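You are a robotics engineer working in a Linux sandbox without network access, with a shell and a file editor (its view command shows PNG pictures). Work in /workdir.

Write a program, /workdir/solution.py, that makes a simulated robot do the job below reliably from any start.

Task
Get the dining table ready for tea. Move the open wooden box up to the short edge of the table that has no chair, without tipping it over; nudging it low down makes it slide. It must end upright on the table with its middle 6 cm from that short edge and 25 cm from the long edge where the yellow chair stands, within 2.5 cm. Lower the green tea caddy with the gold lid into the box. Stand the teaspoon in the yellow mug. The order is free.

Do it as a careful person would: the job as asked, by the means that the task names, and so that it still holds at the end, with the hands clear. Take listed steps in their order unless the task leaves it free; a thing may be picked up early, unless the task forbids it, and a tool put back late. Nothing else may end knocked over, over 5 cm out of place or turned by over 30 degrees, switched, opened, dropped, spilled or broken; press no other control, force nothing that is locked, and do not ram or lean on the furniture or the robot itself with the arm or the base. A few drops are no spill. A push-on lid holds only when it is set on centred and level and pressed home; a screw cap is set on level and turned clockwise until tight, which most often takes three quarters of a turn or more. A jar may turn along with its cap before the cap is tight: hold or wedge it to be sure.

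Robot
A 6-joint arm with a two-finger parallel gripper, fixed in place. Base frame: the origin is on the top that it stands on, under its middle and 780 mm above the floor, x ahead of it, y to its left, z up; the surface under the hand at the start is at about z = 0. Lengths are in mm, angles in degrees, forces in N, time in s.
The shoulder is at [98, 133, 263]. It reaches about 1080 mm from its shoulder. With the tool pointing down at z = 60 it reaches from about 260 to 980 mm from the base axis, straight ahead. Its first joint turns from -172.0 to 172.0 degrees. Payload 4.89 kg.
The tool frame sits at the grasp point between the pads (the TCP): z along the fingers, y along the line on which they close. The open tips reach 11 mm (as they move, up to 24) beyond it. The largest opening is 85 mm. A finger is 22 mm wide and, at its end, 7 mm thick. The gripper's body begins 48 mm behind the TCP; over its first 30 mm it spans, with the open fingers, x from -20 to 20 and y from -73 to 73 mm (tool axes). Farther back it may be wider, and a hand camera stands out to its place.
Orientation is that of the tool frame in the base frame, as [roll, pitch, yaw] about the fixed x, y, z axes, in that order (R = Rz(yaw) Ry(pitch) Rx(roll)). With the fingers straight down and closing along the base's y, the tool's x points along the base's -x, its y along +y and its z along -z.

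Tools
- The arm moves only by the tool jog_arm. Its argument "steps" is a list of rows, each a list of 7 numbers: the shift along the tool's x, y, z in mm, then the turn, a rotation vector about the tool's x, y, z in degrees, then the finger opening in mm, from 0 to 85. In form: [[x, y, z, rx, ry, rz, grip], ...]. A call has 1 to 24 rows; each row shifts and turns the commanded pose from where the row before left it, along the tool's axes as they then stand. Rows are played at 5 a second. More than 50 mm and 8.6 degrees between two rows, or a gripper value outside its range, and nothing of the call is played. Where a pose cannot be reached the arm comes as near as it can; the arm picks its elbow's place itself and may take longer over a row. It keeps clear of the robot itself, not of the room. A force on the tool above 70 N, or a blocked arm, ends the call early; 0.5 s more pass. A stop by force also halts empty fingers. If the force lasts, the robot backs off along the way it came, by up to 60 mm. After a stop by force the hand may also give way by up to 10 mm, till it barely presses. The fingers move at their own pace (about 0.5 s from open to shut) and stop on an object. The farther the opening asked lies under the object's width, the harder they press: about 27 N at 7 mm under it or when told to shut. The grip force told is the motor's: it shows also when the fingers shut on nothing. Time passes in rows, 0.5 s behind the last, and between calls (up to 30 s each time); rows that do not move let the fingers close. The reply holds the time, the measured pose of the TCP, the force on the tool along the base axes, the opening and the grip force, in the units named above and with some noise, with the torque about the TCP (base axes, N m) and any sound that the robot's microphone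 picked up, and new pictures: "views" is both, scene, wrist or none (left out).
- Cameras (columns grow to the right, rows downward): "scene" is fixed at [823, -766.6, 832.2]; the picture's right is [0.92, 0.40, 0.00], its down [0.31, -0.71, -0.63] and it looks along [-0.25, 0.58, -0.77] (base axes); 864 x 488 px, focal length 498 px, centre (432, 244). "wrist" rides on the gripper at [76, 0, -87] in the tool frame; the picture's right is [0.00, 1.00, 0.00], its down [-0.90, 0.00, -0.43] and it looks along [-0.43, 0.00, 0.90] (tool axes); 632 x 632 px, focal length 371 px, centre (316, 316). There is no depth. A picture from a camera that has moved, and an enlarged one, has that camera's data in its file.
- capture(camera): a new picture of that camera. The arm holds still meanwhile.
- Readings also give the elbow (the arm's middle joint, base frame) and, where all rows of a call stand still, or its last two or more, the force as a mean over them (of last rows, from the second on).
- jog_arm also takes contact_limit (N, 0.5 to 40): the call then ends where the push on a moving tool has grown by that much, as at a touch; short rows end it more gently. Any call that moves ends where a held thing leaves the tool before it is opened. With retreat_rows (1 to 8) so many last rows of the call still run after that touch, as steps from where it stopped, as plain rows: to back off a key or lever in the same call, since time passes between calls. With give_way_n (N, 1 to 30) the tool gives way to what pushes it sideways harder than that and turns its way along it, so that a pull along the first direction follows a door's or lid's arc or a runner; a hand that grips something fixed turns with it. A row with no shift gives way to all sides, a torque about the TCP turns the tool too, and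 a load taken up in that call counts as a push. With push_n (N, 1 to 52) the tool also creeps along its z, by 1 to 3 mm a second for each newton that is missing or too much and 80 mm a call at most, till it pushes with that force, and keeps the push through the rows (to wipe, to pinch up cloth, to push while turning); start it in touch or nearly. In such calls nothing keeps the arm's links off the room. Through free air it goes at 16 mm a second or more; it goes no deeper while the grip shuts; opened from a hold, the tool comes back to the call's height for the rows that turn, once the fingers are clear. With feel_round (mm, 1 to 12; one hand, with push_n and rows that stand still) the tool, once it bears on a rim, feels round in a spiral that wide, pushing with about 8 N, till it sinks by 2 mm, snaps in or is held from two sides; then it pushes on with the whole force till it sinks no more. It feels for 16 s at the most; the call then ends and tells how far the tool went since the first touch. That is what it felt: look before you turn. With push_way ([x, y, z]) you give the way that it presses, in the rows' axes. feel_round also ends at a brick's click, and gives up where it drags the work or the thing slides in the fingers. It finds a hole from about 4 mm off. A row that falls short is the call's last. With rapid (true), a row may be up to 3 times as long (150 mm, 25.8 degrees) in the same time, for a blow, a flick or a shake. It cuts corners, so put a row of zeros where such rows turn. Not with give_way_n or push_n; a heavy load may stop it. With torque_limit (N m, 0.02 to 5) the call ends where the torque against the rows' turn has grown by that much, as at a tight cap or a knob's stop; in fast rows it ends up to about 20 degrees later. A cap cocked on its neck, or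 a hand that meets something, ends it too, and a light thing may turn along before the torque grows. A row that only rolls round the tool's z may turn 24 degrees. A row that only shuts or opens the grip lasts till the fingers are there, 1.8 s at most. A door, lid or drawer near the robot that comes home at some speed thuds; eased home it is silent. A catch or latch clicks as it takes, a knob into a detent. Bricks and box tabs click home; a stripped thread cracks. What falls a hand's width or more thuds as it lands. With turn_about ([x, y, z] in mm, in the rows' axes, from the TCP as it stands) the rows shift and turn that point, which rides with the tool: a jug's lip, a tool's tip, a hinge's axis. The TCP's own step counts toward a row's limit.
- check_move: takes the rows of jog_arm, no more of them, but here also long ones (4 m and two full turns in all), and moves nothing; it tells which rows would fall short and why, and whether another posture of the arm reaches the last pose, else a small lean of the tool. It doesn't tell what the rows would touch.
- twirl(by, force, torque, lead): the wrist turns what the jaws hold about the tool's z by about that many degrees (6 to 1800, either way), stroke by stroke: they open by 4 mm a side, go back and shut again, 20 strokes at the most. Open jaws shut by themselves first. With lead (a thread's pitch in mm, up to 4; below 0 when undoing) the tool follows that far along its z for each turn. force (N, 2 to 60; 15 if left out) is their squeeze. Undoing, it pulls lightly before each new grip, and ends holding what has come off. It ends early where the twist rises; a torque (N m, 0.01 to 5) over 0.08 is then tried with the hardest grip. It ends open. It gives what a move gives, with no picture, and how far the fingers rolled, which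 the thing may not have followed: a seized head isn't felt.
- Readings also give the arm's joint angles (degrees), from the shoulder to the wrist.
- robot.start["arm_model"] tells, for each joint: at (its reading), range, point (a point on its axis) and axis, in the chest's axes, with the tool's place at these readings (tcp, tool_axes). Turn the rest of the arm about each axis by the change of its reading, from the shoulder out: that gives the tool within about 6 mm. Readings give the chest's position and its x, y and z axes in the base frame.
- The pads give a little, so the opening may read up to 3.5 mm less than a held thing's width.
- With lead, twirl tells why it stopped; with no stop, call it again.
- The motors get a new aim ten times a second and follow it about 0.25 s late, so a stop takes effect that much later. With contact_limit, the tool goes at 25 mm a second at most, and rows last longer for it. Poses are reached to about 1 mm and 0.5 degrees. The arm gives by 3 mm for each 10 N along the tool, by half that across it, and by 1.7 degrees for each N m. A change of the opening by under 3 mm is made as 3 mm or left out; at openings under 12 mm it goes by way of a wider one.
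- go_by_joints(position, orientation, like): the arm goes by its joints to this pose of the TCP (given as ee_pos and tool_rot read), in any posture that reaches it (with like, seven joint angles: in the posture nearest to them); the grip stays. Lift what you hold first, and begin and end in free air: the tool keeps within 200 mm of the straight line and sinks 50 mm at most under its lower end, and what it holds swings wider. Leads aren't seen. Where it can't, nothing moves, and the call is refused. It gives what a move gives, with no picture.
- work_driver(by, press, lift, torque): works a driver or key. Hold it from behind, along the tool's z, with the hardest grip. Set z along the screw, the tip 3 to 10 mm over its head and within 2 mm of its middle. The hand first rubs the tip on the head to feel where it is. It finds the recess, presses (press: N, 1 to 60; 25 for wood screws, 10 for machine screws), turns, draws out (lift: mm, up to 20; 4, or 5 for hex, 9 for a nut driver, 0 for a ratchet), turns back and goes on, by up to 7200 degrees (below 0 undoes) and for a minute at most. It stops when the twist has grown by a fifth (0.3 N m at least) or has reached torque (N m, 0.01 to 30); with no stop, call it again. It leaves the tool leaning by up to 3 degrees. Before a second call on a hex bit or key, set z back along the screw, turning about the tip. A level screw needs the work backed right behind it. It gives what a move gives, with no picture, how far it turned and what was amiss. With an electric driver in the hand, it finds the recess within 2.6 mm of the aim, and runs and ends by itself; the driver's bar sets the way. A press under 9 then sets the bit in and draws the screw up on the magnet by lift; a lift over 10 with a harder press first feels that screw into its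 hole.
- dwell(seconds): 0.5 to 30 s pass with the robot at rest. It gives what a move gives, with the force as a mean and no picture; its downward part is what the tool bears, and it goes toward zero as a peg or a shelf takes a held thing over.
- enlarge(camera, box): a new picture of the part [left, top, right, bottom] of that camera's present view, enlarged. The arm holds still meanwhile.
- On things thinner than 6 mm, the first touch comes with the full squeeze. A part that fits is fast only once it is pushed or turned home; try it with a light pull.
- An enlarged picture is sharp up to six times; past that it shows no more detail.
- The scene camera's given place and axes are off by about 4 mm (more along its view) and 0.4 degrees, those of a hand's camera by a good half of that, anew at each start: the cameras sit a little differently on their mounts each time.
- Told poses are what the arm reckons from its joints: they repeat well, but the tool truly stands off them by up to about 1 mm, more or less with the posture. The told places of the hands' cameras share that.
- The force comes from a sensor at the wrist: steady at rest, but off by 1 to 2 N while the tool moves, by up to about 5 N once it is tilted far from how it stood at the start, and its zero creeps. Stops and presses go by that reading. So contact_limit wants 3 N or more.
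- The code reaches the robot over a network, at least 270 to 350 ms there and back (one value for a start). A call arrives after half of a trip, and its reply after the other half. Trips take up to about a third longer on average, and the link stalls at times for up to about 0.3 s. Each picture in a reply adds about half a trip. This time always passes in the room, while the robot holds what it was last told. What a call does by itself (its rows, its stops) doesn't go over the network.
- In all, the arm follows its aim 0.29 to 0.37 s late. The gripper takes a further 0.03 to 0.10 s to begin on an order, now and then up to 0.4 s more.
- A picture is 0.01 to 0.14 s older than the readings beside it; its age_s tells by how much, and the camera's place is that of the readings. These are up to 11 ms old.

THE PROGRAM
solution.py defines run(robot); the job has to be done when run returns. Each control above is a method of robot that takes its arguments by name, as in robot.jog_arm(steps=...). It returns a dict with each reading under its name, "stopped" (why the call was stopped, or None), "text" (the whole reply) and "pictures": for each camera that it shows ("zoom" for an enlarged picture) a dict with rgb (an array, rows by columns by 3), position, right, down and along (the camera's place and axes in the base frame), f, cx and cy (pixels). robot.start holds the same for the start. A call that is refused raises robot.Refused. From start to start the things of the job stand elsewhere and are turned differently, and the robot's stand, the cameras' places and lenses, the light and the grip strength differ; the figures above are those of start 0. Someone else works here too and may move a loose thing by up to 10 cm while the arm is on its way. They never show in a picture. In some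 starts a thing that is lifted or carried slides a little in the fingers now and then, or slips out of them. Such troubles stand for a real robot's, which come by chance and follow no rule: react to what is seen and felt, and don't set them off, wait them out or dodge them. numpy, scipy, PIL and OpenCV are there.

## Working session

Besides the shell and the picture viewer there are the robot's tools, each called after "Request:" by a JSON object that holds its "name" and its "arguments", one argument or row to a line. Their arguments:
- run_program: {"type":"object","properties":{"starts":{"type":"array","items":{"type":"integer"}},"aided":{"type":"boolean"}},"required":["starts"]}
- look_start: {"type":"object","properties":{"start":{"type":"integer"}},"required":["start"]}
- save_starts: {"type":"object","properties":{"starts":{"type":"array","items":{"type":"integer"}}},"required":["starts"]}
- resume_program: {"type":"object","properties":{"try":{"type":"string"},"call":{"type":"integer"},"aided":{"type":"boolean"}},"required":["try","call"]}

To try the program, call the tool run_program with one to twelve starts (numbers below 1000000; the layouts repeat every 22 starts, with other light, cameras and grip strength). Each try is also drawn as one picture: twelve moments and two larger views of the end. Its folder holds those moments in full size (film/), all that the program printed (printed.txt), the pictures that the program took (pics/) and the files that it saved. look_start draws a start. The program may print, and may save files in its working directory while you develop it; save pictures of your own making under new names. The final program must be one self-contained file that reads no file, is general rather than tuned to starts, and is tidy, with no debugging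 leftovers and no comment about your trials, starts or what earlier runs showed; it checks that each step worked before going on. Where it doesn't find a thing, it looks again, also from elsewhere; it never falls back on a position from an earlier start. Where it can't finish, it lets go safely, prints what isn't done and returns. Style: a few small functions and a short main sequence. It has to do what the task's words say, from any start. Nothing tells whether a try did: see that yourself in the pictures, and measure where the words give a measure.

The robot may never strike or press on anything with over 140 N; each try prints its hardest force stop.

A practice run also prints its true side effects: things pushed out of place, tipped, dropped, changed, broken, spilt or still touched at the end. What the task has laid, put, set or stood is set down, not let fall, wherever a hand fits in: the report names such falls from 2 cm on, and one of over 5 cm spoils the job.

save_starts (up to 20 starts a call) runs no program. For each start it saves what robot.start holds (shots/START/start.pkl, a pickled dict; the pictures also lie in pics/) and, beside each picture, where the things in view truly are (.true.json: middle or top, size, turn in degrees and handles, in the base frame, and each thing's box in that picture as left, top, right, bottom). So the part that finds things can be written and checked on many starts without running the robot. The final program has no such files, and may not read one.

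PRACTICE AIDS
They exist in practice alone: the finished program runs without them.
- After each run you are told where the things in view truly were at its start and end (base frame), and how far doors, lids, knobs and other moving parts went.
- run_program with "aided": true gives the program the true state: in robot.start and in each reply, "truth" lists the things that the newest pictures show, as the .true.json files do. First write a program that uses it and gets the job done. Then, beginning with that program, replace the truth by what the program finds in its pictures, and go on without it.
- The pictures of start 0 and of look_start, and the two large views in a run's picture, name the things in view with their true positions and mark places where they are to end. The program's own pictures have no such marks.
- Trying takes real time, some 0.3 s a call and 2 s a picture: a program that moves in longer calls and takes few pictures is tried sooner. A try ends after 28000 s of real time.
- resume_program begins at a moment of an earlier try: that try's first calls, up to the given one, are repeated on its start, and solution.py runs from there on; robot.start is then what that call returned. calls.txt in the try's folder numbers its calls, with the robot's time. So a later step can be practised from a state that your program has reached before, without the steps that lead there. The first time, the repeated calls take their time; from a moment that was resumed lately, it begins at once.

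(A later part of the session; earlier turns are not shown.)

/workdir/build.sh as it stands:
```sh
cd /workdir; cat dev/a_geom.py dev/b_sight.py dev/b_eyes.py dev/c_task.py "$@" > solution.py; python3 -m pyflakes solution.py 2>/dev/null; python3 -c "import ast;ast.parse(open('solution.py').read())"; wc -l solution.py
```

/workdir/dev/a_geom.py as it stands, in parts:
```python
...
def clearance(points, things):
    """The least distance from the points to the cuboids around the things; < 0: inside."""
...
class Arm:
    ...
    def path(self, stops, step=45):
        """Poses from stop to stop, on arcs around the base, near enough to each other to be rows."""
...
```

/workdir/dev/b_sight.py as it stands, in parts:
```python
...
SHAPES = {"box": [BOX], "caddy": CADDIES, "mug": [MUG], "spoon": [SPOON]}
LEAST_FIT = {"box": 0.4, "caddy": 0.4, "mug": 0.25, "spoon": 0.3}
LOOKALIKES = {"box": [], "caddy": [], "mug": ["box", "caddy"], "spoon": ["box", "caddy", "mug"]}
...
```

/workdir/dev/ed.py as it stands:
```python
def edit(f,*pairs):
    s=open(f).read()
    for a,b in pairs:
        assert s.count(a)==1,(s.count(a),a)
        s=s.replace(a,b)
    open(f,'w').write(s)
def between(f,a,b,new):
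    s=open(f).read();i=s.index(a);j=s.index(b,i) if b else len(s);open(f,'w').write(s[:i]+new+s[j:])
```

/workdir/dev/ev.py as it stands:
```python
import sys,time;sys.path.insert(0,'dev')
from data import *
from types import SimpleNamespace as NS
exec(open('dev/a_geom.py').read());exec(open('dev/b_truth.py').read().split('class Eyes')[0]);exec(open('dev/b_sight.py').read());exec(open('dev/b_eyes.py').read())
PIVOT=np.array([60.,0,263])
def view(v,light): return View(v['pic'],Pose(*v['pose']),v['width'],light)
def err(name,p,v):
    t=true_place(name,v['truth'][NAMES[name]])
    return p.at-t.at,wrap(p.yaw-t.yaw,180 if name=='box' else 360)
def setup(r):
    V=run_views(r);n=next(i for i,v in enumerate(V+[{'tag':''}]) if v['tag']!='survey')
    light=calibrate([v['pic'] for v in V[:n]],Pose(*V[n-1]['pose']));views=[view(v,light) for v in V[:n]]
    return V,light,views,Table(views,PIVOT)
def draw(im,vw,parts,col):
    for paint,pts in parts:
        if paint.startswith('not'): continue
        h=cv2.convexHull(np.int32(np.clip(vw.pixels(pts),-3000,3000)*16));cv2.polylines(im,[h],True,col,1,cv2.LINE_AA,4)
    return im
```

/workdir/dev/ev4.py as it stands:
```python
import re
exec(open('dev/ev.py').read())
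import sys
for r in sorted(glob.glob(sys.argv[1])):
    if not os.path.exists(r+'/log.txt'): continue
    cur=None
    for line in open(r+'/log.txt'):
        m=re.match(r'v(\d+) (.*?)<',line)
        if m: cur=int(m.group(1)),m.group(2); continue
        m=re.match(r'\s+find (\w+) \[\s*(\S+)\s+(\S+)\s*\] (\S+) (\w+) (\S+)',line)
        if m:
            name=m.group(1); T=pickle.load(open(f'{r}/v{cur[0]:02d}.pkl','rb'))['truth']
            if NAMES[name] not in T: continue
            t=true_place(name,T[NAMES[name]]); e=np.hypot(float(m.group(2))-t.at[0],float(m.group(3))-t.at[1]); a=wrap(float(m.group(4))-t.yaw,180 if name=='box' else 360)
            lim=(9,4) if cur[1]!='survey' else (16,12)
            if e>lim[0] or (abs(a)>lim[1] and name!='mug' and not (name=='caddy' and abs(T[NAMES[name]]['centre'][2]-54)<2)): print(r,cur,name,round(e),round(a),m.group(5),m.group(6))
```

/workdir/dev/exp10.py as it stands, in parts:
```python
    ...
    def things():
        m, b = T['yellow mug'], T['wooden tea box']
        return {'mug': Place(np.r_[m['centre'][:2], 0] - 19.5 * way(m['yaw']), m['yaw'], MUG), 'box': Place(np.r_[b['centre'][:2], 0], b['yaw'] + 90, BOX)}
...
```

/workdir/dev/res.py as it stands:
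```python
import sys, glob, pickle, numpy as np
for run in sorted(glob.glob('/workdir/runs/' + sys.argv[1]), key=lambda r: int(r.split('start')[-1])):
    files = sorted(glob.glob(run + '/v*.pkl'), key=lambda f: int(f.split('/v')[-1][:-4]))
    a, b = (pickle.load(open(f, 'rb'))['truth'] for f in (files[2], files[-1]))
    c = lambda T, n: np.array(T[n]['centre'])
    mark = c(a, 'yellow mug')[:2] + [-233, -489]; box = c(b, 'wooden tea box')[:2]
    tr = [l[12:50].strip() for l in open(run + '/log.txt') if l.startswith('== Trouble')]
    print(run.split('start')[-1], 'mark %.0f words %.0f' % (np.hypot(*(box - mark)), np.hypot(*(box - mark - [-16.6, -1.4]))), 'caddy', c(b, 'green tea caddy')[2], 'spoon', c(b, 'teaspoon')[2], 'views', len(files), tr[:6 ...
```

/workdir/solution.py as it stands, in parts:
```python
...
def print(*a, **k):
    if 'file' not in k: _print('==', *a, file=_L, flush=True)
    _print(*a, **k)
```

Request:
{"name": "run_program", "arguments": {
  "starts": [88,89,90,91,92,93,94,95,96,97,98,99],
  "aided": true
}}

```text
start 88: the program ran to its end; ended at 293 s after 124 calls; force stops 0; side effects: none; picture: runs/040_start88/film.png
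truly, at the start (base frame, mm): wooden tea box middle [589.0, -522.0, 43.0], turned -45.0 degrees; dining table top [329.0, 39.0, 0.0], turned -46.0 degrees; green tea caddy middle [473.0, -334.0, 48.0], turned 128.0 degrees; teaspoon middle [839.0, -362.0, 6.0], turned 162.0 degrees; yellow mug middle [848.0, -98.0, 46.0], turned -45.0 degrees; green tea caddy lid middle [474.0, -334.0, 100.0], turned to -0.0 degrees (shut 0.0, open 110.0)
truly, at the end (base frame, mm): wooden tea box middle [603.0, -581.0, 43.0], turned -47.0 degrees; dining table top [329.0, 39.0, 0.0], turned -46.0 degrees; green tea caddy middle [605.0, -579.0, 54.0], turned -136.0 degrees; teaspoon middle [850.0, -84.0, 64.0], turned 91.0 degrees; yellow mug middle [848.0, -98.0, 46.0], turned -45.0 degrees; green tea caddy lid middle [604.0, -578.0, 106.0], turned to -0.0 degrees (shut 0.0, open 110.0)
truly, parts that move: green tea caddy lid turns from 0 (shut) to 110 (open) degrees: -0 at the start, -0 to -0 on the way, -0 at the end
Trouble: the caddy slipped out of the fingers.
The table is ready for tea.

start 89: the program ran to its end; ended at 197 s after 84 calls; force stops 0; side effects: none; picture: runs/040_start89/film.png
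truly, at the start (base frame, mm): wooden tea box middle [589.0, -498.0, 43.0], turned -45.0 degrees; dining table top [258.0, 39.0, 0.0], turned -46.0 degrees; green tea caddy middle [308.0, -474.0, 48.0], turned 19.0 degrees; teaspoon middle [506.0, -343.0, 6.0], turned 75.0 degrees; yellow mug middle [777.0, -98.0, 46.0], turned -45.0 degrees; coaster middle [227.0, 19.0, 4.0], turned -45.0 degrees
truly, at the end (base frame, mm): wooden tea box middle [533.0, -584.0, 43.0], turned -47.0 degrees; dining table top [258.0, 39.0, 0.0], turned -46.0 degrees; green tea caddy middle [534.0, -581.0, 54.0], turned 43.0 degrees; teaspoon middle [782.0, -85.0, 64.0], turned 84.0 degrees; yellow mug middle [777.0, -98.0, 46.0], turned -45.0 degrees; green tea caddy lid middle [534.0, -581.0, 106.0], turned to -0.0 degrees (shut 0.0, open 110.0)
truly, parts that move: green tea caddy lid turns from 0 (shut) to 110 (open) degrees: -0 at the start, -0 to -0 on the way, -0 at the end
The table is ready for tea.

start 90: the program ran to its end; ended at 278 s after 121 calls; force stops 0; side effects: none; picture: runs/040_start90/film.png
truly, at the start (base frame, mm): wooden tea box middle [625.0, -469.0, 43.0], turned -45.0 degrees; dining table top [293.0, 74.0, 0.0], turned -46.0 degrees; green tea caddy middle [385.0, -479.0, 48.0], turned -128.0 degrees; teaspoon middle [782.0, -314.0, 6.0], turned -173.0 degrees; yellow mug middle [812.0, -62.0, 46.0], turned -45.0 degrees
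truly, at the end (base frame, mm): wooden tea box middle [573.0, -549.0, 43.0], turned -47.0 degrees; dining table top [293.0, 74.0, 0.0], turned -46.0 degrees; green tea caddy middle [576.0, -553.0, 54.0], turned -136.0 degrees; teaspoon middle [815.0, -49.0, 64.0], turned -95.0 degrees; yellow mug middle [812.0, -62.0, 46.0], turned -45.0 degrees; green tea caddy lid middle [575.0, -552.0, 106.0], turned to -0.0 degrees (shut 0.0, open 110.0)
truly, parts that move: green tea caddy lid turns from 0 (shut) to 110 (open) degrees: -0 at the start, -0 to 4.5 on the way, -0 at the end
Trouble: the spoon has slid in the fingers.
Trouble: the spoon slipped out of the fingers.
The table is ready for tea.

start 91: the program ran to its end; ended at 200 s after 86 calls; force stops 0; side effects: none; picture: runs/040_start91/film.png
truly, at the start (base frame, mm): wooden tea box middle [461.0, -544.0, 43.0], turned -45.0 degrees; dining table top [293.0, 74.0, 0.0], turned -46.0 degrees; green tea caddy middle [301.0, -496.0, 48.0], turned -10.0 degrees; teaspoon middle [590.0, -274.0, 6.0], turned -66.0 degrees; yellow mug middle [812.0, -62.0, 46.0], turned -45.0 degrees; green tea caddy lid middle [301.0, -497.0, 100.0], turned to -0.0 degrees (shut 0.0, open 110.0)
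truly, at the end (base frame, mm): wooden tea box middle [569.0, -548.0, 43.0], turned -46.0 degrees; dining table top [293.0, 74.0, 0.0], turned -46.0 degrees; green tea caddy middle [564.0, -548.0, 54.0], turned 44.0 degrees; teaspoon middle [815.0, -49.0, 64.0], turned 72.0 degrees; yellow mug middle [812.0, -62.0, 46.0], turned -45.0 degrees; green tea caddy lid middle [565.0, -548.0, 106.0], turned to -0.0 degrees (shut 0.0, open 110.0)
truly, parts that move: green tea caddy lid turns from 0 (shut) to 110 (open) degrees: -0 at the start, -0 to -0 on the way, -0 at the end
The table is ready for tea.

start 92: the program ran to its end; ended at 202 s after 86 calls; force stops 0; side effects: none; picture: runs/040_start92/film.png
truly, at the start (base frame, mm): wooden tea box middle [619.0, -409.0, 43.0], turned -45.0 degrees; dining table top [329.0, 39.0, 0.0], turned -46.0 degrees; green tea caddy middle [360.0, -572.0, 48.0], turned -145.0 degrees; teaspoon middle [883.0, -324.0, 6.0], turned -114.0 degrees; yellow mug middle [848.0, -98.0, 46.0], turned -45.0 degrees
truly, at the end (base frame, mm): wooden tea box middle [607.0, -581.0, 43.0], turned -47.0 degrees; dining table top [329.0, 39.0, 0.0], turned -46.0 degrees; green tea caddy middle [610.0, -578.0, 54.0], turned -137.0 degrees; teaspoon middle [851.0, -83.0, 65.0], turned 48.0 degrees; yellow mug middle [848.0, -98.0, 46.0], turned -45.0 degrees; green tea caddy lid middle [609.0, -578.0, 106.0], turned to -0.0 degrees (shut 0.0, open 110.0)
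truly, parts that move: green tea caddy lid turns from 0 (shut) to 110 (open) degrees: -0 at the start, -0 to 0.1 on the way, -0 at the end
The table is ready for tea.

start 93: the program ran to its end; ended at 203 s after 84 calls; force stops 0; side effects: none; picture: runs/040_start93/film.png
truly, at the start (base frame, mm): wooden tea box middle [503.0, -295.0, 43.0], turned -45.0 degrees; dining table top [329.0, 110.0, 0.0], turned -46.0 degrees; green tea caddy middle [416.0, -566.0, 48.0], turned 75.0 degrees; teaspoon middle [762.0, -290.0, 6.0], turned 144.0 degrees; yellow mug middle [848.0, -27.0, 46.0], turned -45.0 degrees; green tea caddy lid middle [417.0, -566.0, 100.0], turned to -0.0 degrees (shut 0.0, open 110.0)
truly, at the end (base frame, mm): wooden tea box middle [608.0, -517.0, 43.0], turned -47.0 degrees; dining table top [329.0, 110.0, 0.0], turned -46.0 degrees; green tea caddy middle [609.0, -518.0, 54.0], turned 44.0 degrees; teaspoon middle [841.0, -15.0, 60.0], turned 90.0 degrees; yellow mug middle [848.0, -27.0, 46.0], turned -45.0 degrees; green tea caddy lid middle [610.0, -518.0, 106.0], turned to -0.0 degrees (shut 0.0, open 110.0)
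truly, parts that move: green tea caddy lid turns from 0 (shut) to 110 (open) degrees: -0 at the start, -0 to -0 on the way, -0 at the end
The table is ready for tea.

start 94: the program ran to its end; ended at 196 s after 84 calls; force stops 0; side effects: none; picture: runs/040_start94/film.png
truly, at the start (base frame, mm): wooden tea box middle [493.0, -579.0, 43.0], turned -45.0 degrees; dining table top [364.0, 4.0, 0.0], turned -47.0 degrees; green tea caddy middle [310.0, -589.0, 48.0], turned 150.0 degrees; teaspoon middle [729.0, -425.0, 6.0], turned 94.0 degrees; yellow mug middle [883.0, -133.0, 46.0], turned -45.0 degrees; green tea caddy lid middle [311.0, -588.0, 100.0], turned to -0.0 degrees (shut 0.0, open 110.0)
truly, at the end (base frame, mm): wooden tea box middle [645.0, -624.0, 43.0], turned -46.0 degrees; dining table top [364.0, 4.0, 0.0], turned -47.0 degrees; green tea caddy middle [645.0, -621.0, 54.0], turned -136.0 degrees; teaspoon middle [888.0, -120.0, 65.0], turned 83.0 degrees; yellow mug middle [883.0, -133.0, 46.0], turned -45.0 degrees; green tea caddy lid middle [645.0, -621.0, 106.0], turned to -0.0 degrees (shut 0.0, open 110.0)
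truly, parts that move: green tea caddy lid turns from 0 (shut) to 110 (open) degrees: -0 at the start, -0 to 0.1 on the way, -0 at the end
The table is ready for tea.

start 95: the program ran to its end; ended at 202 s after 85 calls; force stops 0; side effects: none; picture: runs/040_start95/film.png
truly, at the start (base frame, mm): wooden tea box middle [644.0, -526.0, 43.0], turned -45.0 degrees; dining table top [329.0, 39.0, 0.0], turned -46.0 degrees; green tea caddy middle [343.0, -549.0, 48.0], turned -86.0 degrees; teaspoon middle [733.0, -288.0, 6.0], turned -17.0 degrees; yellow mug middle [848.0, -98.0, 46.0], turned -45.0 degrees; green tea caddy lid middle [343.0, -550.0, 100.0], turned to -0.0 degrees (shut 0.0, open 110.0)
truly, at the end (base frame, mm): wooden tea box middle [603.0, -583.0, 43.0], turned -47.0 degrees; dining table top [329.0, 39.0, 0.0], turned -46.0 degrees; green tea caddy middle [602.0, -584.0, 54.0], turned -137.0 degrees; teaspoon middle [851.0, -86.0, 64.0], turned 83.0 degrees; yellow mug middle [848.0, -98.0, 46.0], turned -45.0 degrees; green tea caddy lid middle [602.0, -583.0, 106.0], turned to -0.0 degrees (shut 0.0, open 110.0)
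truly, parts that move: green tea caddy lid turns from 0 (shut) to 110 (open) degrees: -0 at the start, -0 to -0 on the way, -0 at the end
The table is ready for tea.

start 96: the program ran to its end; ended at 217 s after 89 calls; force stops 0; side effects: none; picture: runs/040_start96/film.png
truly, at the start (base frame, mm): wooden tea box middle [651.0, -325.0, 43.0], turned -45.0 degrees; dining table top [293.0, 74.0, 0.0], turned -46.0 degrees; green tea caddy middle [382.0, -376.0, 48.0], turned -102.0 degrees; teaspoon middle [963.0, -139.0, 6.0], turned -41.0 degrees; yellow mug middle [812.0, -62.0, 46.0], turned -45.0 degrees; green tea caddy lid middle [381.0, -376.0, 100.0], turned to -0.0 degrees (shut 0.0, open 110.0); coaster middle [262.0, 55.0, 4.0], turned -45.0 degrees
truly, at the end (base frame, mm): wooden tea box middle [570.0, -548.0, 43.0], turned -46.0 degrees; dining table top [293.0, 74.0, 0.0], turned -46.0 degrees; green tea caddy middle [571.0, -547.0, 54.0], turned -136.0 degrees; teaspoon middle [816.0, -49.0, 65.0], turned 70.0 degrees; yellow mug middle [812.0, -62.0, 46.0], turned -45.0 degrees; green tea caddy lid middle [570.0, -547.0, 106.0], turned to -0.0 degrees (shut 0.0, open 110.0)
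truly, parts that move: green tea caddy lid turns from 0 (shut) to 110 (open) degrees: -0 at the start, -0 to 1.2 on the way, -0 at the end
The table is ready for tea.

start 97: the program ran to its end; ended at 226 s after 93 calls; force stops 0; side effects: none; picture: runs/040_start97/film.png
truly, at the start (base frame, mm): wooden tea box middle [524.0, -431.0, 43.0], turned -45.0 degrees; dining table top [364.0, 74.0, 0.0], turned -47.0 degrees; green tea caddy middle [394.0, -541.0, 48.0], turned -121.0 degrees; teaspoon middle [584.0, -164.0, 6.0], turned 20.0 degrees; yellow mug middle [883.0, -63.0, 46.0], turned -45.0 degrees; coaster middle [333.0, 54.0, 4.0], turned -45.0 degrees
truly, at the end (base frame, mm): wooden tea box middle [638.0, -554.0, 43.0], turned -47.0 degrees; dining table top [364.0, 74.0, 0.0], turned -47.0 degrees; green tea caddy middle [635.0, -555.0, 54.0], turned -137.0 degrees; teaspoon middle [889.0, -51.0, 65.0], turned 81.0 degrees; yellow mug middle [883.0, -63.0, 46.0], turned -45.0 degrees; green tea caddy lid middle [634.0, -555.0, 106.0], turned to -0.0 degrees (shut 0.0, open 110.0)
truly, parts that move: green tea caddy lid turns from 0 (shut) to 110 (open) degrees: -0 at the start, -0 to -0 on the way, -0 at the end
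The table is ready for tea.

start 98: the program ran to its end; ended at 382 s after 154 calls; force stops 0; side effects: none; picture: runs/040_start98/film.png
truly, at the start (base frame, mm): wooden tea box middle [687.0, -481.0, 43.0], turned -45.0 degrees; dining table top [329.0, 39.0, 0.0], turned -46.0 degrees; green tea caddy middle [306.0, -540.0, 48.0], turned 70.0 degrees; teaspoon middle [701.0, -275.0, 6.0], turned 103.0 degrees; yellow mug middle [848.0, -98.0, 46.0], turned -45.0 degrees
truly, at the end (base frame, mm): wooden tea box middle [605.0, -587.0, 43.0], turned -47.0 degrees; dining table top [329.0, 39.0, 0.0], turned -46.0 degrees; green tea caddy middle [603.0, -583.0, 54.0], turned 43.0 degrees; teaspoon middle [851.0, -84.0, 64.0], turned 84.0 degrees; yellow mug middle [848.0, -98.0, 46.0], turned -45.0 degrees; green tea caddy lid middle [604.0, -583.0, 106.0], turned to -0.0 degrees (shut 0.0, open 110.0)
truly, parts that move: green tea caddy lid turns from 0 (shut) to 110 (open) degrees: -0 at the start, -0 to 35.4 on the way, -0 at the end
Trouble: the spoon slipped out of the fingers.
Trouble: the caddy has slid in the fingers.
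The table is ready for tea.

start 99: the program ran to its end; ended at 213 s after 86 calls; force stops 0; side effects: none; picture: runs/040_start99/film.png
truly, at the start (base frame, mm): wooden tea box middle [649.0, -273.0, 43.0], turned -45.0 degrees; dining table top [364.0, 74.0, 0.0], turned -46.0 degrees; green tea caddy middle [456.0, -292.0, 48.0], turned 116.0 degrees; teaspoon middle [794.0, -385.0, 6.0], turned -127.0 degrees; yellow mug middle [883.0, -62.0, 46.0], turned -45.0 degrees; green tea caddy lid middle [457.0, -291.0, 100.0], turned to -0.0 degrees (shut 0.0, open 110.0)
truly, at the end (base frame, mm): wooden tea box middle [641.0, -540.0, 43.0], turned -46.0 degrees; dining table top [364.0, 74.0, 0.0], turned -46.0 degrees; green tea caddy middle [644.0, -538.0, 54.0], turned 43.0 degrees; teaspoon middle [889.0, -49.0, 65.0], turned 82.0 degrees; yellow mug middle [883.0, -62.0, 46.0], turned -45.0 degrees; green tea caddy lid middle [644.0, -538.0, 106.0], turned to -0.0 degrees (shut 0.0, open 110.0)
truly, parts that move: green tea caddy lid turns from 0 (shut) to 110 (open) degrees: -0 at the start, -0 to -0 on the way, -0 at the end
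The table is ready for tea.
```

```bash
cd /workdir && python3 dev/res.py '040_*'; python3 dev/ev4.py 'runs/040_*'; awk 'length>110' solution.py | grep -v "^_\|_log\|pickle\|  *ch = \|pic = dict\|tags" | cut -c1-140
```

```text
88 mark 13 words 9 caddy 54.0 spoon 64.0 views 41 ['the caddy slipped out of the fingers.']
89 mark 11 words 7 caddy 54.0 spoon 64.0 views 29 []
90 mark 6 words 11 caddy 54.0 spoon 64.0 views 41 ['the spoon has slid in the fingers.', 'the spoon slipped out of the fingers.']
91 mark 10 words 8 caddy 54.0 spoon 64.0 views 29 []
92 mark 10 words 11 caddy 54.0 spoon 65.0 views 29 []
93 mark 7 words 10 caddy 54.0 spoon 60.0 views 29 []
94 mark 5 words 12 caddy 54.0 spoon 65.0 views 29 []
95 mark 13 words 7 caddy 54.0 spoon 64.0 views 29 []
96 mark 9 words 9 caddy 54.0 spoon 65.0 views 31 []
97 mark 12 words 5 caddy 54.0 spoon 65.0 views 32 []
98 mark 10 words 7 caddy 54.0 spoon 64.0 views 50 ['the spoon slipped out of the fingers.', 'the caddy has slid in the fingers.']
99 mark 14 words 15 caddy 54.0 spoon 65.0 views 29 []
runs/040_start88 (21, 'survey') spoon 1092 115 lying 0.34
runs/040_start90 (14, 'survey') spoon 3 -180 lying 0.57
        return min(5 * (104 - abs(swing)), radii[0] - 285, np.maximum(radii - 360, housings[:, 2] - 190).min())
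    return {"caddy", "box"} <= eyes.things.keys() and clearance(eyes["caddy"].at[None], {"box": eyes["box"]}) < -25
```

Request:
{"name": "run_program", "arguments": {
  "starts": [100,101,102,103,104,105,106,107,108,109,110,111],
  "aided": true
}}

```text
start 100: the program ran to its end; ended at 224 s after 94 calls; force stops 0; side effects: none; picture: runs/041_start100/film.png
truly, at the start (base frame, mm): wooden tea box middle [697.0, -374.0, 43.0], turned -45.0 degrees; dining table top [329.0, 110.0, 0.0], turned -46.0 degrees; green tea caddy middle [393.0, -230.0, 48.0], turned -32.0 degrees; teaspoon middle [927.0, -167.0, 6.0], turned -102.0 degrees; yellow mug middle [848.0, -27.0, 46.0], turned -45.0 degrees; green tea caddy lid middle [392.0, -230.0, 100.0], turned to -0.0 degrees (shut 0.0, open 110.0); coaster middle [298.0, 90.0, 4.0], turned -45.0 degrees
truly, at the end (base frame, mm): wooden tea box middle [603.0, -515.0, 43.0], turned -49.0 degrees; dining table top [329.0, 110.0, 0.0], turned -46.0 degrees; green tea caddy middle [607.0, -516.0, 54.0], turned 41.0 degrees; teaspoon middle [843.0, -13.0, 60.0], turned 84.0 degrees; yellow mug middle [848.0, -27.0, 46.0], turned -45.0 degrees; green tea caddy lid middle [607.0, -516.0, 106.0], turned to -0.0 degrees (shut 0.0, open 110.0)
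truly, parts that move: green tea caddy lid turns from 0 (shut) to 110 (open) degrees: -0 at the start, -0 to 0.2 on the way, -0 at the end
The table is ready for tea.

start 101: the program ran to its end; ended at 406 s after 163 calls; force stops 0; side effects: none; picture: runs/041_start101/film.png
truly, at the start (base frame, mm): wooden tea box middle [534.0, -590.0, 43.0], turned -45.0 degrees; dining table top [364.0, 74.0, 0.0], turned -46.0 degrees; green tea caddy middle [432.0, -499.0, 48.0], turned 124.0 degrees; teaspoon middle [645.0, -191.0, 6.0], turned 177.0 degrees; yellow mug middle [883.0, -62.0, 46.0], turned -45.0 degrees
truly, at the end (base frame, mm): wooden tea box middle [641.0, -550.0, 43.0], turned -46.0 degrees; dining table top [364.0, 74.0, 0.0], turned -46.0 degrees; green tea caddy middle [638.0, -551.0, 54.0], turned -136.0 degrees; teaspoon middle [886.0, -50.0, 64.0], turned 79.0 degrees; yellow mug middle [883.0, -62.0, 46.0], turned -45.0 degrees; green tea caddy lid middle [637.0, -551.0, 106.0], turned to -0.0 degrees (shut 0.0, open 110.0)
truly, parts that move: green tea caddy lid turns from 0 (shut) to 110 (open) degrees: -0 at the start, -0 to 34.5 on the way, -0 at the end
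Trouble: the spoon slipped out of the fingers.
Trouble: the caddy has slid in the fingers.
The table is ready for tea.

start 102: the program ran to its end; ended at 202 s after 85 calls; force stops 0; side effects: none; picture: runs/041_start102/film.png
truly, at the start (base frame, mm): wooden tea box middle [536.0, -387.0, 43.0], turned -45.0 degrees; dining table top [364.0, 4.0, 0.0], turned -46.0 degrees; green tea caddy middle [490.0, -712.0, 48.0], turned -88.0 degrees; teaspoon middle [638.0, -122.0, 6.0], turned 59.0 degrees; yellow mug middle [883.0, -133.0, 46.0], turned -45.0 degrees; coaster middle [333.0, -16.0, 4.0], turned -45.0 degrees
truly, at the end (base frame, mm): wooden tea box middle [639.0, -625.0, 43.0], turned -46.0 degrees; dining table top [364.0, 4.0, 0.0], turned -46.0 degrees; green tea caddy middle [637.0, -621.0, 54.0], turned -137.0 degrees; yellow mug middle [883.0, -133.0, 46.0], turned -45.0 degrees; green tea caddy lid middle [637.0, -621.0, 106.0], turned to -0.0 degrees (shut 0.0, open 110.0)
truly, parts that move: green tea caddy lid turns from 0 (shut) to 110 (open) degrees: -0 at the start, -0 to -0 on the way, -0 at the end
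The table is ready for tea.

start 103: the program ran to its end; ended at 246 s after 97 calls; force stops 0; side effects: none; picture: runs/041_start103/film.png
truly, at the start (base frame, mm): wooden tea box middle [539.0, -153.0, 43.0], turned -45.0 degrees; dining table top [329.0, 110.0, 0.0], turned -46.0 degrees; green tea caddy middle [292.0, -472.0, 48.0], turned -76.0 degrees; teaspoon middle [853.0, -306.0, 6.0], turned -49.0 degrees; yellow mug middle [848.0, -27.0, 46.0], turned -45.0 degrees; green tea caddy lid middle [291.0, -473.0, 100.0], turned to -0.0 degrees (shut 0.0, open 110.0)
truly, at the end (base frame, mm): wooden tea box middle [610.0, -515.0, 43.0], turned -46.0 degrees; dining table top [329.0, 110.0, 0.0], turned -46.0 degrees; green tea caddy middle [610.0, -511.0, 54.0], turned 44.0 degrees; teaspoon middle [851.0, -12.0, 65.0], turned 128.0 degrees; yellow mug middle [848.0, -27.0, 46.0], turned -45.0 degrees; green tea caddy lid middle [610.0, -511.0, 106.0], turned to -0.0 degrees (shut 0.0, open 110.0)
truly, parts that move: green tea caddy lid turns from 0 (shut) to 110 (open) degrees: -0 at the start, -0 to -0 on the way, -0 at the end
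The table is ready for tea.

start 104: the program ran to its end; ended at 215 s after 88 calls; force stops 0; side effects: none; picture: runs/041_start104/film.png
truly, at the start (base frame, mm): wooden tea box middle [616.0, -399.0, 43.0], turned -45.0 degrees; dining table top [293.0, 4.0, 0.0], turned -46.0 degrees; green tea caddy middle [264.0, -613.0, 48.0], turned -159.0 degrees; teaspoon middle [551.0, -212.0, 6.0], turned 32.0 degrees; yellow mug middle [812.0, -133.0, 46.0], turned -45.0 degrees; coaster middle [262.0, -16.0, 4.0], turned -45.0 degrees
truly, at the end (base frame, mm): wooden tea box middle [573.0, -623.0, 43.0], turned -47.0 degrees; dining table top [293.0, 4.0, 0.0], turned -46.0 degrees; green tea caddy middle [571.0, -622.0, 54.0], turned -136.0 degrees; teaspoon middle [817.0, -123.0, 65.0], turned 88.0 degrees; yellow mug middle [812.0, -133.0, 46.0], turned -45.0 degrees; green tea caddy lid middle [571.0, -622.0, 106.0], turned to -0.0 degrees (shut 0.0, open 110.0)
truly, parts that move: green tea caddy lid turns from 0 (shut) to 110 (open) degrees: -0 at the start, -0 to -0 on the way, -0 at the end
The table is ready for tea.

start 105: the program ran to its end; ended at 296 s after 117 calls; force stops 0; side effects: none; picture: runs/041_start105/film.png
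truly, at the start (base frame, mm): wooden tea box middle [745.0, -408.0, 43.0], turned -45.0 degrees; dining table top [293.0, 74.0, 0.0], turned -46.0 degrees; green tea caddy middle [293.0, -566.0, 48.0], turned -118.0 degrees; teaspoon middle [512.0, -219.0, 6.0], turned 149.0 degrees; yellow mug middle [812.0, -62.0, 46.0], turned -45.0 degrees
truly, at the end (base frame, mm): wooden tea box middle [573.0, -545.0, 43.0], turned -47.0 degrees; dining table top [293.0, 74.0, 0.0], turned -46.0 degrees; green tea caddy middle [573.0, -542.0, 54.0], turned -136.0 degrees; teaspoon middle [816.0, -49.0, 64.0], turned 82.0 degrees; yellow mug middle [812.0, -62.0, 46.0], turned -45.0 degrees; green tea caddy lid middle [573.0, -542.0, 106.0], turned to -0.0 degrees (shut 0.0, open 110.0)
truly, parts that move: green tea caddy lid turns from 0 (shut) to 110 (open) degrees: -0 at the start, -0 to 40.2 on the way, -0 at the end
Trouble: the caddy has slid in the fingers.
The table is ready for tea.

start 106: the program ran to its end; ended at 215 s after 89 calls; force stops 0; side effects: none; picture: runs/041_start106/film.png
truly, at the start (base frame, mm): wooden tea box middle [555.0, -485.0, 43.0], turned -45.0 degrees; dining table top [364.0, 74.0, 0.0], turned -46.0 degrees; green tea caddy middle [447.0, -270.0, 48.0], turned 38.0 degrees; teaspoon middle [743.0, -284.0, 6.0], turned -142.0 degrees; yellow mug middle [883.0, -62.0, 46.0], turned -45.0 degrees; coaster middle [333.0, 55.0, 4.0], turned -45.0 degrees; green tea caddy lid middle [448.0, -270.0, 100.0], turned to -0.0 degrees (shut 0.0, open 110.0)
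truly, at the end (base frame, mm): wooden tea box middle [642.0, -551.0, 43.0], turned -47.0 degrees; dining table top [364.0, 74.0, 0.0], turned -46.0 degrees; green tea caddy middle [641.0, -549.0, 54.0], turned 43.0 degrees; teaspoon middle [887.0, -52.0, 64.0], turned 80.0 degrees; yellow mug middle [883.0, -62.0, 46.0], turned -45.0 degrees; green tea caddy lid middle [641.0, -550.0, 106.0], turned to -0.0 degrees (shut 0.0, open 110.0)
truly, parts that move: green tea caddy lid turns from 0 (shut) to 110 (open) degrees: -0 at the start, -0 to -0 on the way, -0 at the end
The table is ready for tea.

start 107: the program ran to its end; ended at 194 s after 84 calls; force stops 0; side effects: none; picture: runs/041_start107/film.png
truly, at the start (base frame, mm): wooden tea box middle [582.0, -532.0, 43.0], turned -45.0 degrees; dining table top [293.0, 4.0, 0.0], turned -46.0 degrees; green tea caddy middle [480.0, -453.0, 48.0], turned 53.0 degrees; teaspoon middle [567.0, -343.0, 6.0], turned 115.0 degrees; yellow mug middle [812.0, -133.0, 46.0], turned -45.0 degrees; coaster middle [262.0, -16.0, 4.0], turned -45.0 degrees; green tea caddy lid middle [481.0, -453.0, 100.0], turned to -0.0 degrees (shut 0.0, open 110.0)
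truly, at the end (base frame, mm): wooden tea box middle [573.0, -624.0, 43.0], turned -47.0 degrees; dining table top [293.0, 4.0, 0.0], turned -46.0 degrees; green tea caddy middle [574.0, -620.0, 54.0], turned 43.0 degrees; yellow mug middle [812.0, -133.0, 46.0], turned -45.0 degrees; green tea caddy lid middle [575.0, -621.0, 106.0], turned to -0.0 degrees (shut 0.0, open 110.0)
truly, parts that move: green tea caddy lid turns from 0 (shut) to 110 (open) degrees: -0 at the start, -0 to 0.1 on the way, -0 at the end
The table is ready for tea.

start 108: the program ran to its end; ended at 212 s after 85 calls; force stops 0; side effects: none; picture: runs/041_start108/film.png
truly, at the start (base frame, mm): wooden tea box middle [517.0, -256.0, 43.0], turned -45.0 degrees; dining table top [329.0, 39.0, 0.0], turned -46.0 degrees; green tea caddy middle [395.0, -663.0, 48.0], turned -132.0 degrees; teaspoon middle [827.0, -303.0, 6.0], turned -6.0 degrees; yellow mug middle [848.0, -98.0, 46.0], turned -45.0 degrees; coaster middle [298.0, 19.0, 4.0], turned -45.0 degrees
truly, at the end (base frame, mm): wooden tea box middle [607.0, -585.0, 43.0], turned -46.0 degrees; dining table top [329.0, 39.0, 0.0], turned -46.0 degrees; green tea caddy middle [608.0, -583.0, 54.0], turned -136.0 degrees; teaspoon middle [853.0, -85.0, 65.0], turned 84.0 degrees; yellow mug middle [848.0, -98.0, 46.0], turned -45.0 degrees; green tea caddy lid middle [607.0, -583.0, 106.0], turned to -0.0 degrees (shut 0.0, open 110.0)
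truly, parts that move: green tea caddy lid turns from 0 (shut) to 110 (open) degrees: -0 at the start, -0 to -0 on the way, -0 at the end
The table is ready for tea.

start 109: the program ran to its end; ended at 330 s after 136 calls; force stops 0; side effects: none; picture: runs/041_start109/film.png
truly, at the start (base frame, mm): wooden tea box middle [857.0, -435.0, 43.0], turned -45.0 degrees; dining table top [399.0, 39.0, 0.0], turned -46.0 degrees; green tea caddy middle [362.0, -570.0, 48.0], turned -121.0 degrees; teaspoon middle [762.0, -260.0, 6.0], turned 101.0 degrees; yellow mug middle [918.0, -98.0, 46.0], turned -45.0 degrees; green tea caddy lid middle [361.0, -570.0, 100.0], turned to -0.0 degrees (shut 0.0, open 110.0); coaster middle [368.0, 19.0, 4.0], turned -45.0 degrees
truly, at the end (base frame, mm): wooden tea box middle [677.0, -590.0, 43.0], turned -47.0 degrees; dining table top [399.0, 39.0, 0.0], turned -46.0 degrees; green tea caddy middle [676.0, -589.0, 54.0], turned -137.0 degrees; teaspoon middle [926.0, -86.0, 66.0], turned 84.0 degrees; yellow mug middle [918.0, -98.0, 46.0], turned -45.0 degrees; green tea caddy lid middle [676.0, -589.0, 106.0], turned to -0.0 degrees (shut 0.0, open 110.0)
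truly, parts that move: green tea caddy lid turns from 0 (shut) to 110 (open) degrees: -0 at the start, -0 to -0 on the way, -0 at the end
Trouble: the spoon slipped out of the fingers.
Trouble: there is no room to lower the caddy into the box.
The table is ready for tea.

start 110: the program ran to its end; ended at 396 s after 165 calls; force stops 0; side effects: none; picture: runs/041_start110/film.png
truly, at the start (base frame, mm): wooden tea box middle [589.0, -522.0, 43.0], turned -45.0 degrees; dining table top [329.0, 39.0, 0.0], turned -46.0 degrees; green tea caddy middle [473.0, -334.0, 48.0], turned 128.0 degrees; teaspoon middle [839.0, -362.0, 6.0], turned 162.0 degrees; yellow mug middle [848.0, -98.0, 46.0], turned -45.0 degrees; coaster middle [298.0, 19.0, 4.0], turned -45.0 degrees; green tea caddy lid middle [474.0, -334.0, 100.0], turned to -0.0 degrees (shut 0.0, open 110.0)
truly, at the end (base frame, mm): wooden tea box middle [609.0, -588.0, 43.0], turned -47.0 degrees; dining table top [329.0, 39.0, 0.0], turned -46.0 degrees; green tea caddy middle [610.0, -587.0, 54.0], turned -136.0 degrees; teaspoon middle [857.0, -85.0, 67.0], turned 83.0 degrees; yellow mug middle [848.0, -98.0, 46.0], turned -45.0 degrees; green tea caddy lid middle [609.0, -587.0, 106.0], turned to -0.0 degrees (shut 0.0, open 110.0)
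truly, parts that move: green tea caddy lid turns from 0 (shut) to 110 (open) degrees: -0 at the start, -0 to 34.8 on the way, -0 at the end
Trouble: the caddy has slid in the fingers.
Trouble: the caddy slipped out of the fingers.
The table is ready for tea.

start 111: the program ran to its end; ended at 208 s after 92 calls; force stops 0; side effects: none; picture: runs/041_start111/film.png
truly, at the start (base frame, mm): wooden tea box middle [588.0, -498.0, 43.0], turned -45.0 degrees; dining table top [258.0, 39.0, 0.0], turned -47.0 degrees; green tea caddy middle [308.0, -474.0, 48.0], turned 19.0 degrees; teaspoon middle [506.0, -344.0, 6.0], turned 75.0 degrees; yellow mug middle [777.0, -98.0, 46.0], turned -45.0 degrees; green tea caddy lid middle [308.0, -475.0, 100.0], turned to -0.0 degrees (shut 0.0, open 110.0)
truly, at the end (base frame, mm): wooden tea box middle [535.0, -584.0, 43.0], turned -47.0 degrees; dining table top [258.0, 39.0, 0.0], turned -47.0 degrees; green tea caddy middle [537.0, -582.0, 54.0], turned 43.0 degrees; teaspoon middle [782.0, -86.0, 65.0], turned 84.0 degrees; yellow mug middle [777.0, -98.0, 46.0], turned -45.0 degrees; green tea caddy lid middle [538.0, -582.0, 106.0], turned to -0.0 degrees (shut 0.0, open 110.0)
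truly, parts that move: green tea caddy lid turns from 0 (shut) to 110 (open) degrees: -0 at the start, -0 to -0 on the way, -0 at the end
The table is ready for tea.
```

```bash
cd /workdir && python3 dev/res.py '041_*'; python3 dev/ev4.py 'runs/041_*'; sed -n '/^v08/,/^v24/p' runs/040_start90/log.txt | cut -c1-170; echo; grep -h "find spoon" runs/0[34]*/log.txt | awk '{print $NF}' | sort -n | uniq -c | head -24; grep "find spoon.* 0\.[34]" runs/0[34]*/log.txt
```

```text
100 mark 12 words 5 caddy 54.0 spoon 60.0 views 32 []
101 mark 9 words 8 caddy 54.0 spoon 64.0 views 53 ['the spoon slipped out of the fingers.', 'the caddy has slid in the fingers.']
102 mark 11 words 6 caddy 54.0 spoon 62.0 views 29 []
103 mark 5 words 12 caddy 54.0 spoon 65.0 views 32 []
104 mark 6 words 11 caddy 54.0 spoon 65.0 views 31 []
105 mark 8 words 13 caddy 54.0 spoon 64.0 views 38 ['the caddy has slid in the fingers.']
106 mark 8 words 9 caddy 54.0 spoon 64.0 views 31 []
107 mark 6 words 11 caddy 54.0 spoon 67.0 views 29 []
108 mark 8 words 9 caddy 54.0 spoon 65.0 views 29 []
109 mark 9 words 9 caddy 54.0 spoon 66.0 views 49 ['the spoon slipped out of the fingers.', 'there is no room to lower the caddy in']
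110 mark 6 words 11 caddy 54.0 spoon 67.0 views 53 ['the caddy has slid in the fingers.', 'the caddy slipped out of the fingers.']
111 mark 9 words 9 caddy 54.0 spoon 65.0 views 32 []
runs/041_start109 (30, 'survey') spoon 595 -173 lying 0.34
v08 stayed spoon<persist 49 [ 776 -268   40] 32.0
    stayed True [ 782.2 -314.8] -82.4 lying
    feel True left [ 0.5 -0.6  5.9] F[0.2, 1.4, 1.7] w32.0
v09 stayed mug<persist 65 [805 -49 235] 9.9 [teaspoon [816.0, -49.0, 192.0] y86.0 t77]
== Trouble: the spoon has slid in the fingers.
   !! heard: thud [ 776. -269.  179.] [179. -30. -82.] [ -23.   42.    0.   82.  140.  116. -124.] aim [ 776. -269.  146.] [ 0.06 -0.5  -0.87] [ 0.11 -0.86  0.5 ]
== Trouble: the spoon slipped out of the fingers.
v10 survey<persist 83 [ 252 -526  521] 85.3 [teaspoon [694.0, -228.0, 4.0] y-90.0 t175]
v11 survey<persist 86 [ 519 -322  520] 85.3
v12 survey<persist 90 [620   0 520] 85.3
v13 survey<persist 93 [520 321 521] 85.3
v14 survey<persist 97 [251 527 521] 85.3
    find box [ 626.7 -467.4] 44.7 upright 0.94
    find caddy [ 385.3 -477.7] 141.6 shut 0.84
    find mug [799.5 -46.6] -45.4 upright 0.91
    find spoon [ 694.1 -225.3] -179.6 lying 0.57
v15 inspect mug<persist 113 [832 -48 261] 85.3
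    find mug [798.6 -48.3] -46.1 upright 0.94
    floor_pattern 0.010
v16 inspect mug<persist 116 [828 -50 260] 85.3
    find mug [798.5 -48.3] -45.9 upright 0.94
    floor_pattern 0.012
v17 stayed spoon<persist 121 [ 742 -225  135] 31.7
    stayed True [ 692.5 -228. ] -179.3 lying
    feel False left [ 0.2 -0.1  0.3] F[-1.8, 2.4, -0.3] w31.7
v18 stayed spoon<persist 128 [ 740 -228   40] 31.7
    stayed True [ 692.1 -228.4] -179.4 lying
    feel True left [0.4 0.4 6. ] F[-2.5, 2.1, -0.6] w31.7
v19 stayed mug<persist 141 [805 -49 236] 10.9 [teaspoon [810.0, -49.0, 185.0] y-94.0 t115]
    stayed True [798.7 -49. ] -44.7 upright
    feel False left [-0.1 -0.4 -0.5] F[2.9, 1.0, 0.3] w10.4
v20 stayed mug<persist 148 [806 -50 148] 10.4 [teaspoon [813.0, -50.0, 101.0] y-94.0 t115]
    stayed True [797.3 -49.7] -44.0 upright
    feel True left [ 0.6 -0.3 16.3] F[2.0, 0.1, -0.9] w10.4
v21 inspect mug<persist 159 [827 -52 260] 32.5 [teaspoon [815.0, -49.0, 64.0] y-95.0 t123]
    find mug [798.4 -48.2] -46.0 upright 0.91
    floor_pattern 0.124
v22 inspect box<persist 164 [ 650 -487  261] 32.5
    find box [ 625.5 -468.2] 45.2 upright 0.92
v23 inspect caddy<persist 167 [ 403 -501  260] 32.5
    find caddy [ 384.2 -478.1] 142.0 shut 0.93
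v24 stayed caddy<persist 173 [ 384 -478  141] 85.3 [caddy [373.0, -533.0, 48.0] y-126.0 t0] [lid [372.0, -533.0, 100.0] yNone tNone]

     30 None
      1 0.3
      2 0.34
      1 0.51
      2 0.55
      2 0.57
      2 0.58
      2 0.59
      1 0.6
      2 0.62
      5 0.64
      2 0.65
      4 0.66
      4 0.67
      3 0.68
      5 0.69
      4 0.7
      2 0.71
      2 0.72
      8 0.73
      6 0.74
      3 0.75
      3 0.76
      6 0.77
runs/031_start74/log.txt:    find spoon [851.  -63.3] -178.9 lying 0.3
runs/040_start88/log.txt:    find spoon [181.7 779.3] -64.3 lying 0.34
runs/041_start109/log.txt:    find spoon [350.4  63.1] 0.6 lying 0.34
```

```bash
cd /workdir && grep "find spoon.* 0\.[234]" runs/0[12]*/log.txt | cut -c1-120; echo; for n in box caddy mug; do echo $n; grep -h "find $n" runs/0[34]*/log.txt | awk '{print $NF}' | sort -n | uniq -c | head -12 | tr '\n' ';'; echo; done; grep -h floor_pattern runs/0[34]*/log.txt | awk '{printf "%.2f\n", $NF}' | sort -n | uniq -c | tr '\n' ';'; echo; sed -n '/^v18/,$p' runs/041_start109/log.txt | cut -c1-150 | head -50
```

```text
runs/018_start0/log.txt:    find spoon [ 837.  -366.8] -108.2 lying 0.49
runs/025_start0/log.txt:    find spoon [ 837.1 -366.2] -107.5 lying 0.49
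runs/028_start50/log.txt:    find spoon [381.3  35.3] -82.1 lying 0.47
runs/028_start59/log.txt:    find spoon [ 857.7 -312.2] 42.0 lying 0.47
runs/029_start50/log.txt:    find spoon [377.  -64.4] 77.5 lying 0.49
runs/029_start59/log.txt:    find spoon [241.9 139.1] 9.9 lying 0.34
runs/029_start59/log.txt:    find spoon [ 707.8 -401.2] 129.8 lying 0.37
runs/029_start59/log.txt:    find spoon [ 708.6 -401.9] 130.4 lying 0.36
runs/029_start59/log.txt:    find spoon [ 708.  -401.1] 130.2 lying 0.37
runs/029_start59/log.txt:    find spoon [248.3 124.8] 28.2 lying 0.34
runs/029_start59/log.txt:    find spoon [ 707.8 -401.6] 130.5 lying 0.35
runs/029_start65/log.txt:    find spoon [ 890.8 -292.1] -122.1 lying 0.33
runs/029_start65/log.txt:    find spoon [ 890.8 -292. ] -121.9 lying 0.34
runs/029_start65/log.txt:    find spoon [ 891.1 -291.3] -122.0 lying 0.34
runs/029_start65/log.txt:    find spoon [ 890.7 -291.2] -122.4 lying 0.34
runs/029_start65/log.txt:    find spoon [ 892.4 -288.3] -120.0 lying 0.36
runs/029_start65/log.txt:    find spoon [ 891.8 -288.6] -120.9 lying 0.35
runs/029_start65/log.txt:    find spoon [ 891.8 -288. ] -120.7 lying 0.37
runs/029_start65/log.txt:    find spoon [ 892.  -288.4] -120.9 lying 0.36
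runs/029_start65/log.txt:    find spoon [ 895.2 -286. ] -124.0 lying 0.4
runs/029_start65/log.txt:    find spoon [ 895.7 -285.9] -123.2 lying 0.43
runs/029_start65/log.txt:    find spoon [ 895.4 -287. ] -123.6 lying 0.34
runs/029_start65/log.txt:    find spoon [ 895.8 -285.3] -123.3 lying 0.37
runs/029_start65/log.txt:    find spoon [349.6 -23.6] -2.2 lying 0.39
runs/029_start67/log.txt:    find spoon [ 508.  -343.5] 163.9 lying 0.37
runs/029_start69/log.txt:    find spoon [ 593.4 -277.1] 24.7 lying 0.47
runs/029_start70/log.txt:    find spoon [ 885.5 -323. ] -23.4 lying 0.34
runs/029_start72/log.txt:    find spoon [384.8 -61.1] 76.2 lying 0.38

box
      1 0.52;      1 0.54;      1 0.56;      1 0.57;      2 0.58;      4 0.59;      2 0.6;      4 0.61;      6 0.62;      5 0.63;     11 0.64;      7 0.65;
caddy
      1 0.62;      1 0.65;      1 0.67;      5 0.68;      1 0.69;      9 0.7;      6 0.71;      5 0.72;      8 0.73;      2 0.74;      3 0.75;      5 0.76;
mug
      2 0.42;      1 0.43;      3 0.48;      1 0.49;      1 0.5;      1 0.6;      1 0.63;      1 0.69;      2 0.72;      3 0.73;      1 0.74;      1 0.75;
     22 0.01;     11 0.02;     11 0.06;     29 0.07;     30 0.08;     17 0.09;     28 0.10;     14 0.11;     15 0.12;      1 0.13;
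v18 inspect mug<persist 118 [929 -63 260] 85.3
    find mug [905.6 -82. ] -46.1 upright 0.96
    floor_pattern 0.016
v19 stayed spoon<persist 123 [ 850 -276  135] 32.5
    stayed True [ 817.3 -308.3] -134.1 lying
    feel False left [0.1 0.4 0.2] F[0.2, 2.5, 0.9] w32.5
v20 stayed spoon<persist 131 [ 850 -274   40] 32.5
    stayed True [ 817.4 -307.4] -133.8 lying
    feel True left [-0.1  0.3  5.7] F[0.4, 2.3, 2.0] w32.5
v21 stayed mug<persist 145 [913 -83 235] 10.4 [teaspoon [920.0, -84.0, 189.0] y85.0 t72]
    stayed True [905.1 -83.3] -45.4 upright
    feel False left [ 0.6 -0.2  0.1] F[-0.2, -0.9, -1.4] w10.4
v22 stayed mug<persist 152 [913 -84 148] 10.4 [teaspoon [920.0, -86.0, 102.0] y84.0 t73]
    stayed True [904.8 -84.8] -44.9 upright
    feel True left [-0.2 -0.5 16.4] F[0.3, -0.8, -1.5] w10.4
v23 inspect mug<persist 164 [928 -66 260] 32.0 [teaspoon [926.0, -86.0, 66.0] y84.0 t65]
    find mug [905.7 -82.1] -46.5 upright 0.92
    floor_pattern 0.086
v24 inspect box<persist 168 [ 796 -400  261] 32.0
    find box [ 857.5 -435.5] 45.4 upright 0.96
v25 inspect caddy<persist 173 [ 374 -599  259] 32.0
    find caddy [ 360.5 -571.4] 148.8 shut 0.97
== Trouble: there is no room to lower the caddy into the box.
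v26 survey<persist 181 [ 250 -527  520] 85.3
v27 survey<persist 184 [ 520 -322  521] 85.3
v28 survey<persist 188 [619   0 520] 85.3
v29 survey<persist 192 [518 321 521] 85.3
v30 survey<persist 195 [251 526 518] 85.3
    find box [ 857.7 -434.5] 44.4 upright 0.93
    find caddy [ 359.5 -572.9] 149.3 shut 0.83
    find mug [905.3 -83.4] -44.3 upright 0.89
    find spoon [350.4  63.1] 0.6 lying 0.34
v31 inspect mug<persist 210 [932 -62 261] 85.3
    find mug [905.7 -82.2] -46.4 upright 0.9
    floor_pattern 0.103
v32 inspect box<persist 214 [ 796 -400  262] 85.3
    find box [ 857.7 -435.2] 45.4 upright 0.96
v33 stayed box<persist 222 [ 944 -337  159] 60.1
    stayed True [ 855.1 -435.9] 46.5 upright
    feel False left [ 0.5  0.3 -0.7] F[-0.1, 1.1, -1.8] w60.1
v34 stayed box<persist 230 [ 939 -336   48] 60.1
    stayed True [ 854.9 -436.1] 46.5 upright
    feel False left [ 0.7 -0.1 -0.2] F[1.6, 1.9, -1.7] w60.1
v35 inspect box<persist 249 [ 695 -607  260] 60.1 [box [677.0, -590.0, 43.0] y-47.0 t0]
    find box [ 676.7 -589.7] 43.4 upright 0.95
v36 inspect mug<review 254 [930 -63 261] 60.1
    find mug [905.3 -82.1] -46.0 upright 0.91
    floor_pattern 0.093
v37 inspect caddy<review 261 [ 376 -603  256] 60.1
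    find caddy [ 360.4 -571. ] 149.0 shut 0.97
```

```bash
cd /workdir && python3 - <<'E'
import sys; sys.path.insert(0,'dev')
from ed import *
edit('dev/b_sight.py', ('"mug": 0.25, "spoon": 0.3}','"mug": 0.3, "spoon": 0.4}'))
edit('dev/a_geom.py', ('''        return min(5 * (104 - abs(swing)), radii[0] - 285, np.maximum(radii - 360, housings[:, 2] - 190).min())
''','''        off_stand = np.maximum(radii - 360, housings[:, 2] - 190).min()
        return min(5 * (104 - abs(swing)), radii[0] - 285, off_stand)
'''))
edit('dev/c_task.py', ('''    return {"caddy", "box"} <= eyes.things.keys() and clearance(eyes["caddy"].at[None], {"box": eyes["box"]}) < -25
''','''    both_seen = {"caddy", "box"} <= eyes.things.keys()
    return both_seen and clearance(eyes["caddy"].at[None], {"box": eyes["box"]}) < -25
'''))
E
sh build.sh; python3 - <<'E'
import ast,re,collections
src=open('/workdir/solution.py').read(); t=ast.parse(src)
words=collections.Counter(re.findall(r'[A-Za-z_]\w*',src))
defs=set()
for n in ast.walk(t):
    if isinstance(n,(ast.FunctionDef,ast.ClassDef)): defs.add(n.name)
    if isinstance(n,ast.Name) and isinstance(n.ctx,ast.Store): defs.add(n.id)
    if isinstance(n,ast.Attribute) and isinstance(n.ctx,ast.Store): defs.add(n.attr)
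    if isinstance(n,ast.alias): defs.add(n.asname or n.name)
print([d for d in defs if words[d]<2])
for f in ast.walk(t):
    if isinstance(f,ast.FunctionDef):
        st={n.id for n in ast.walk(f) if isinstance(n,ast.Name) and isinstance(n.ctx,ast.Store)}|{a.arg for a in f.args.args}
        ld={n.id for n in ast.walk(f) if isinstance(n,ast.Name) and isinstance(n.ctx,ast.Load)}
        u=st-ld-{'_','self'}
        if u: print(f.name,u)
        if f.end_lineno-f.lineno>20: print('long',f.name,f.end_lineno-f.lineno)
print(max(map(len,src.splitlines())), [i+1 for i,l in enumerate(src.splitlines()) if len(l)>108])
print([l for l in src.splitlines() if re.search(r'open\(|truth|pickle|import os|debug|trial|practice',l)])
print([l.strip() for l in src.splitlines() if '#' in l and '-----' not in l])
E
grep -c "drag" runs/0[34]*/log.txt | grep -v ":0" | head; grep -l "right_caddy\|fallen" runs/0[34]*/log.txt | wc -l
```

```text
1104 solution.py
['run', '__getitem__']
long drag 21
110 [379, 383, 541, 638, 743, 985]
[]
['FROM_SHORT_EDGE, FROM_LONG_EDGE = 56, 258   # the aim: 60 and 250 are asked, within 25', "HINGE = np.array([-38.0, 0, 96])        # of the caddy's lid, whose tab points along x", 'FOOT = np.array([-51.0, 0, 37])         # the bottom of a fallen caddy, whose lid points along x', "SPOON_HOLD = 22                         # from the handle's end", 'SPOON_LEAN = 20                         # from upright, as it is set into the mug', "PAD_CORNER = np.array([-11.0, 0, 23])   # the fingertips' rear corner, in tool axes", 'CADDY_HOLD = 71                         # so deep that the fingertips get the body, not just the lid', '# How a thing looks in one state: convex parts, each with a paint, the hindmost first.', "# A thing's middle, and the way of its length, its lid, its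 handle or its bowl.", "# A thing in the fingers: its pose in tool axes, and the tool's pose where it was taken.", '# How much each of these colours speaks for or against a kind of surface.', 'self.spoon_was_taken = False    # from then on it may be in the mug', "self.lid_in_doubt = False       # a slip can leave the caddy's lid ajar by less than shows"]
3
```

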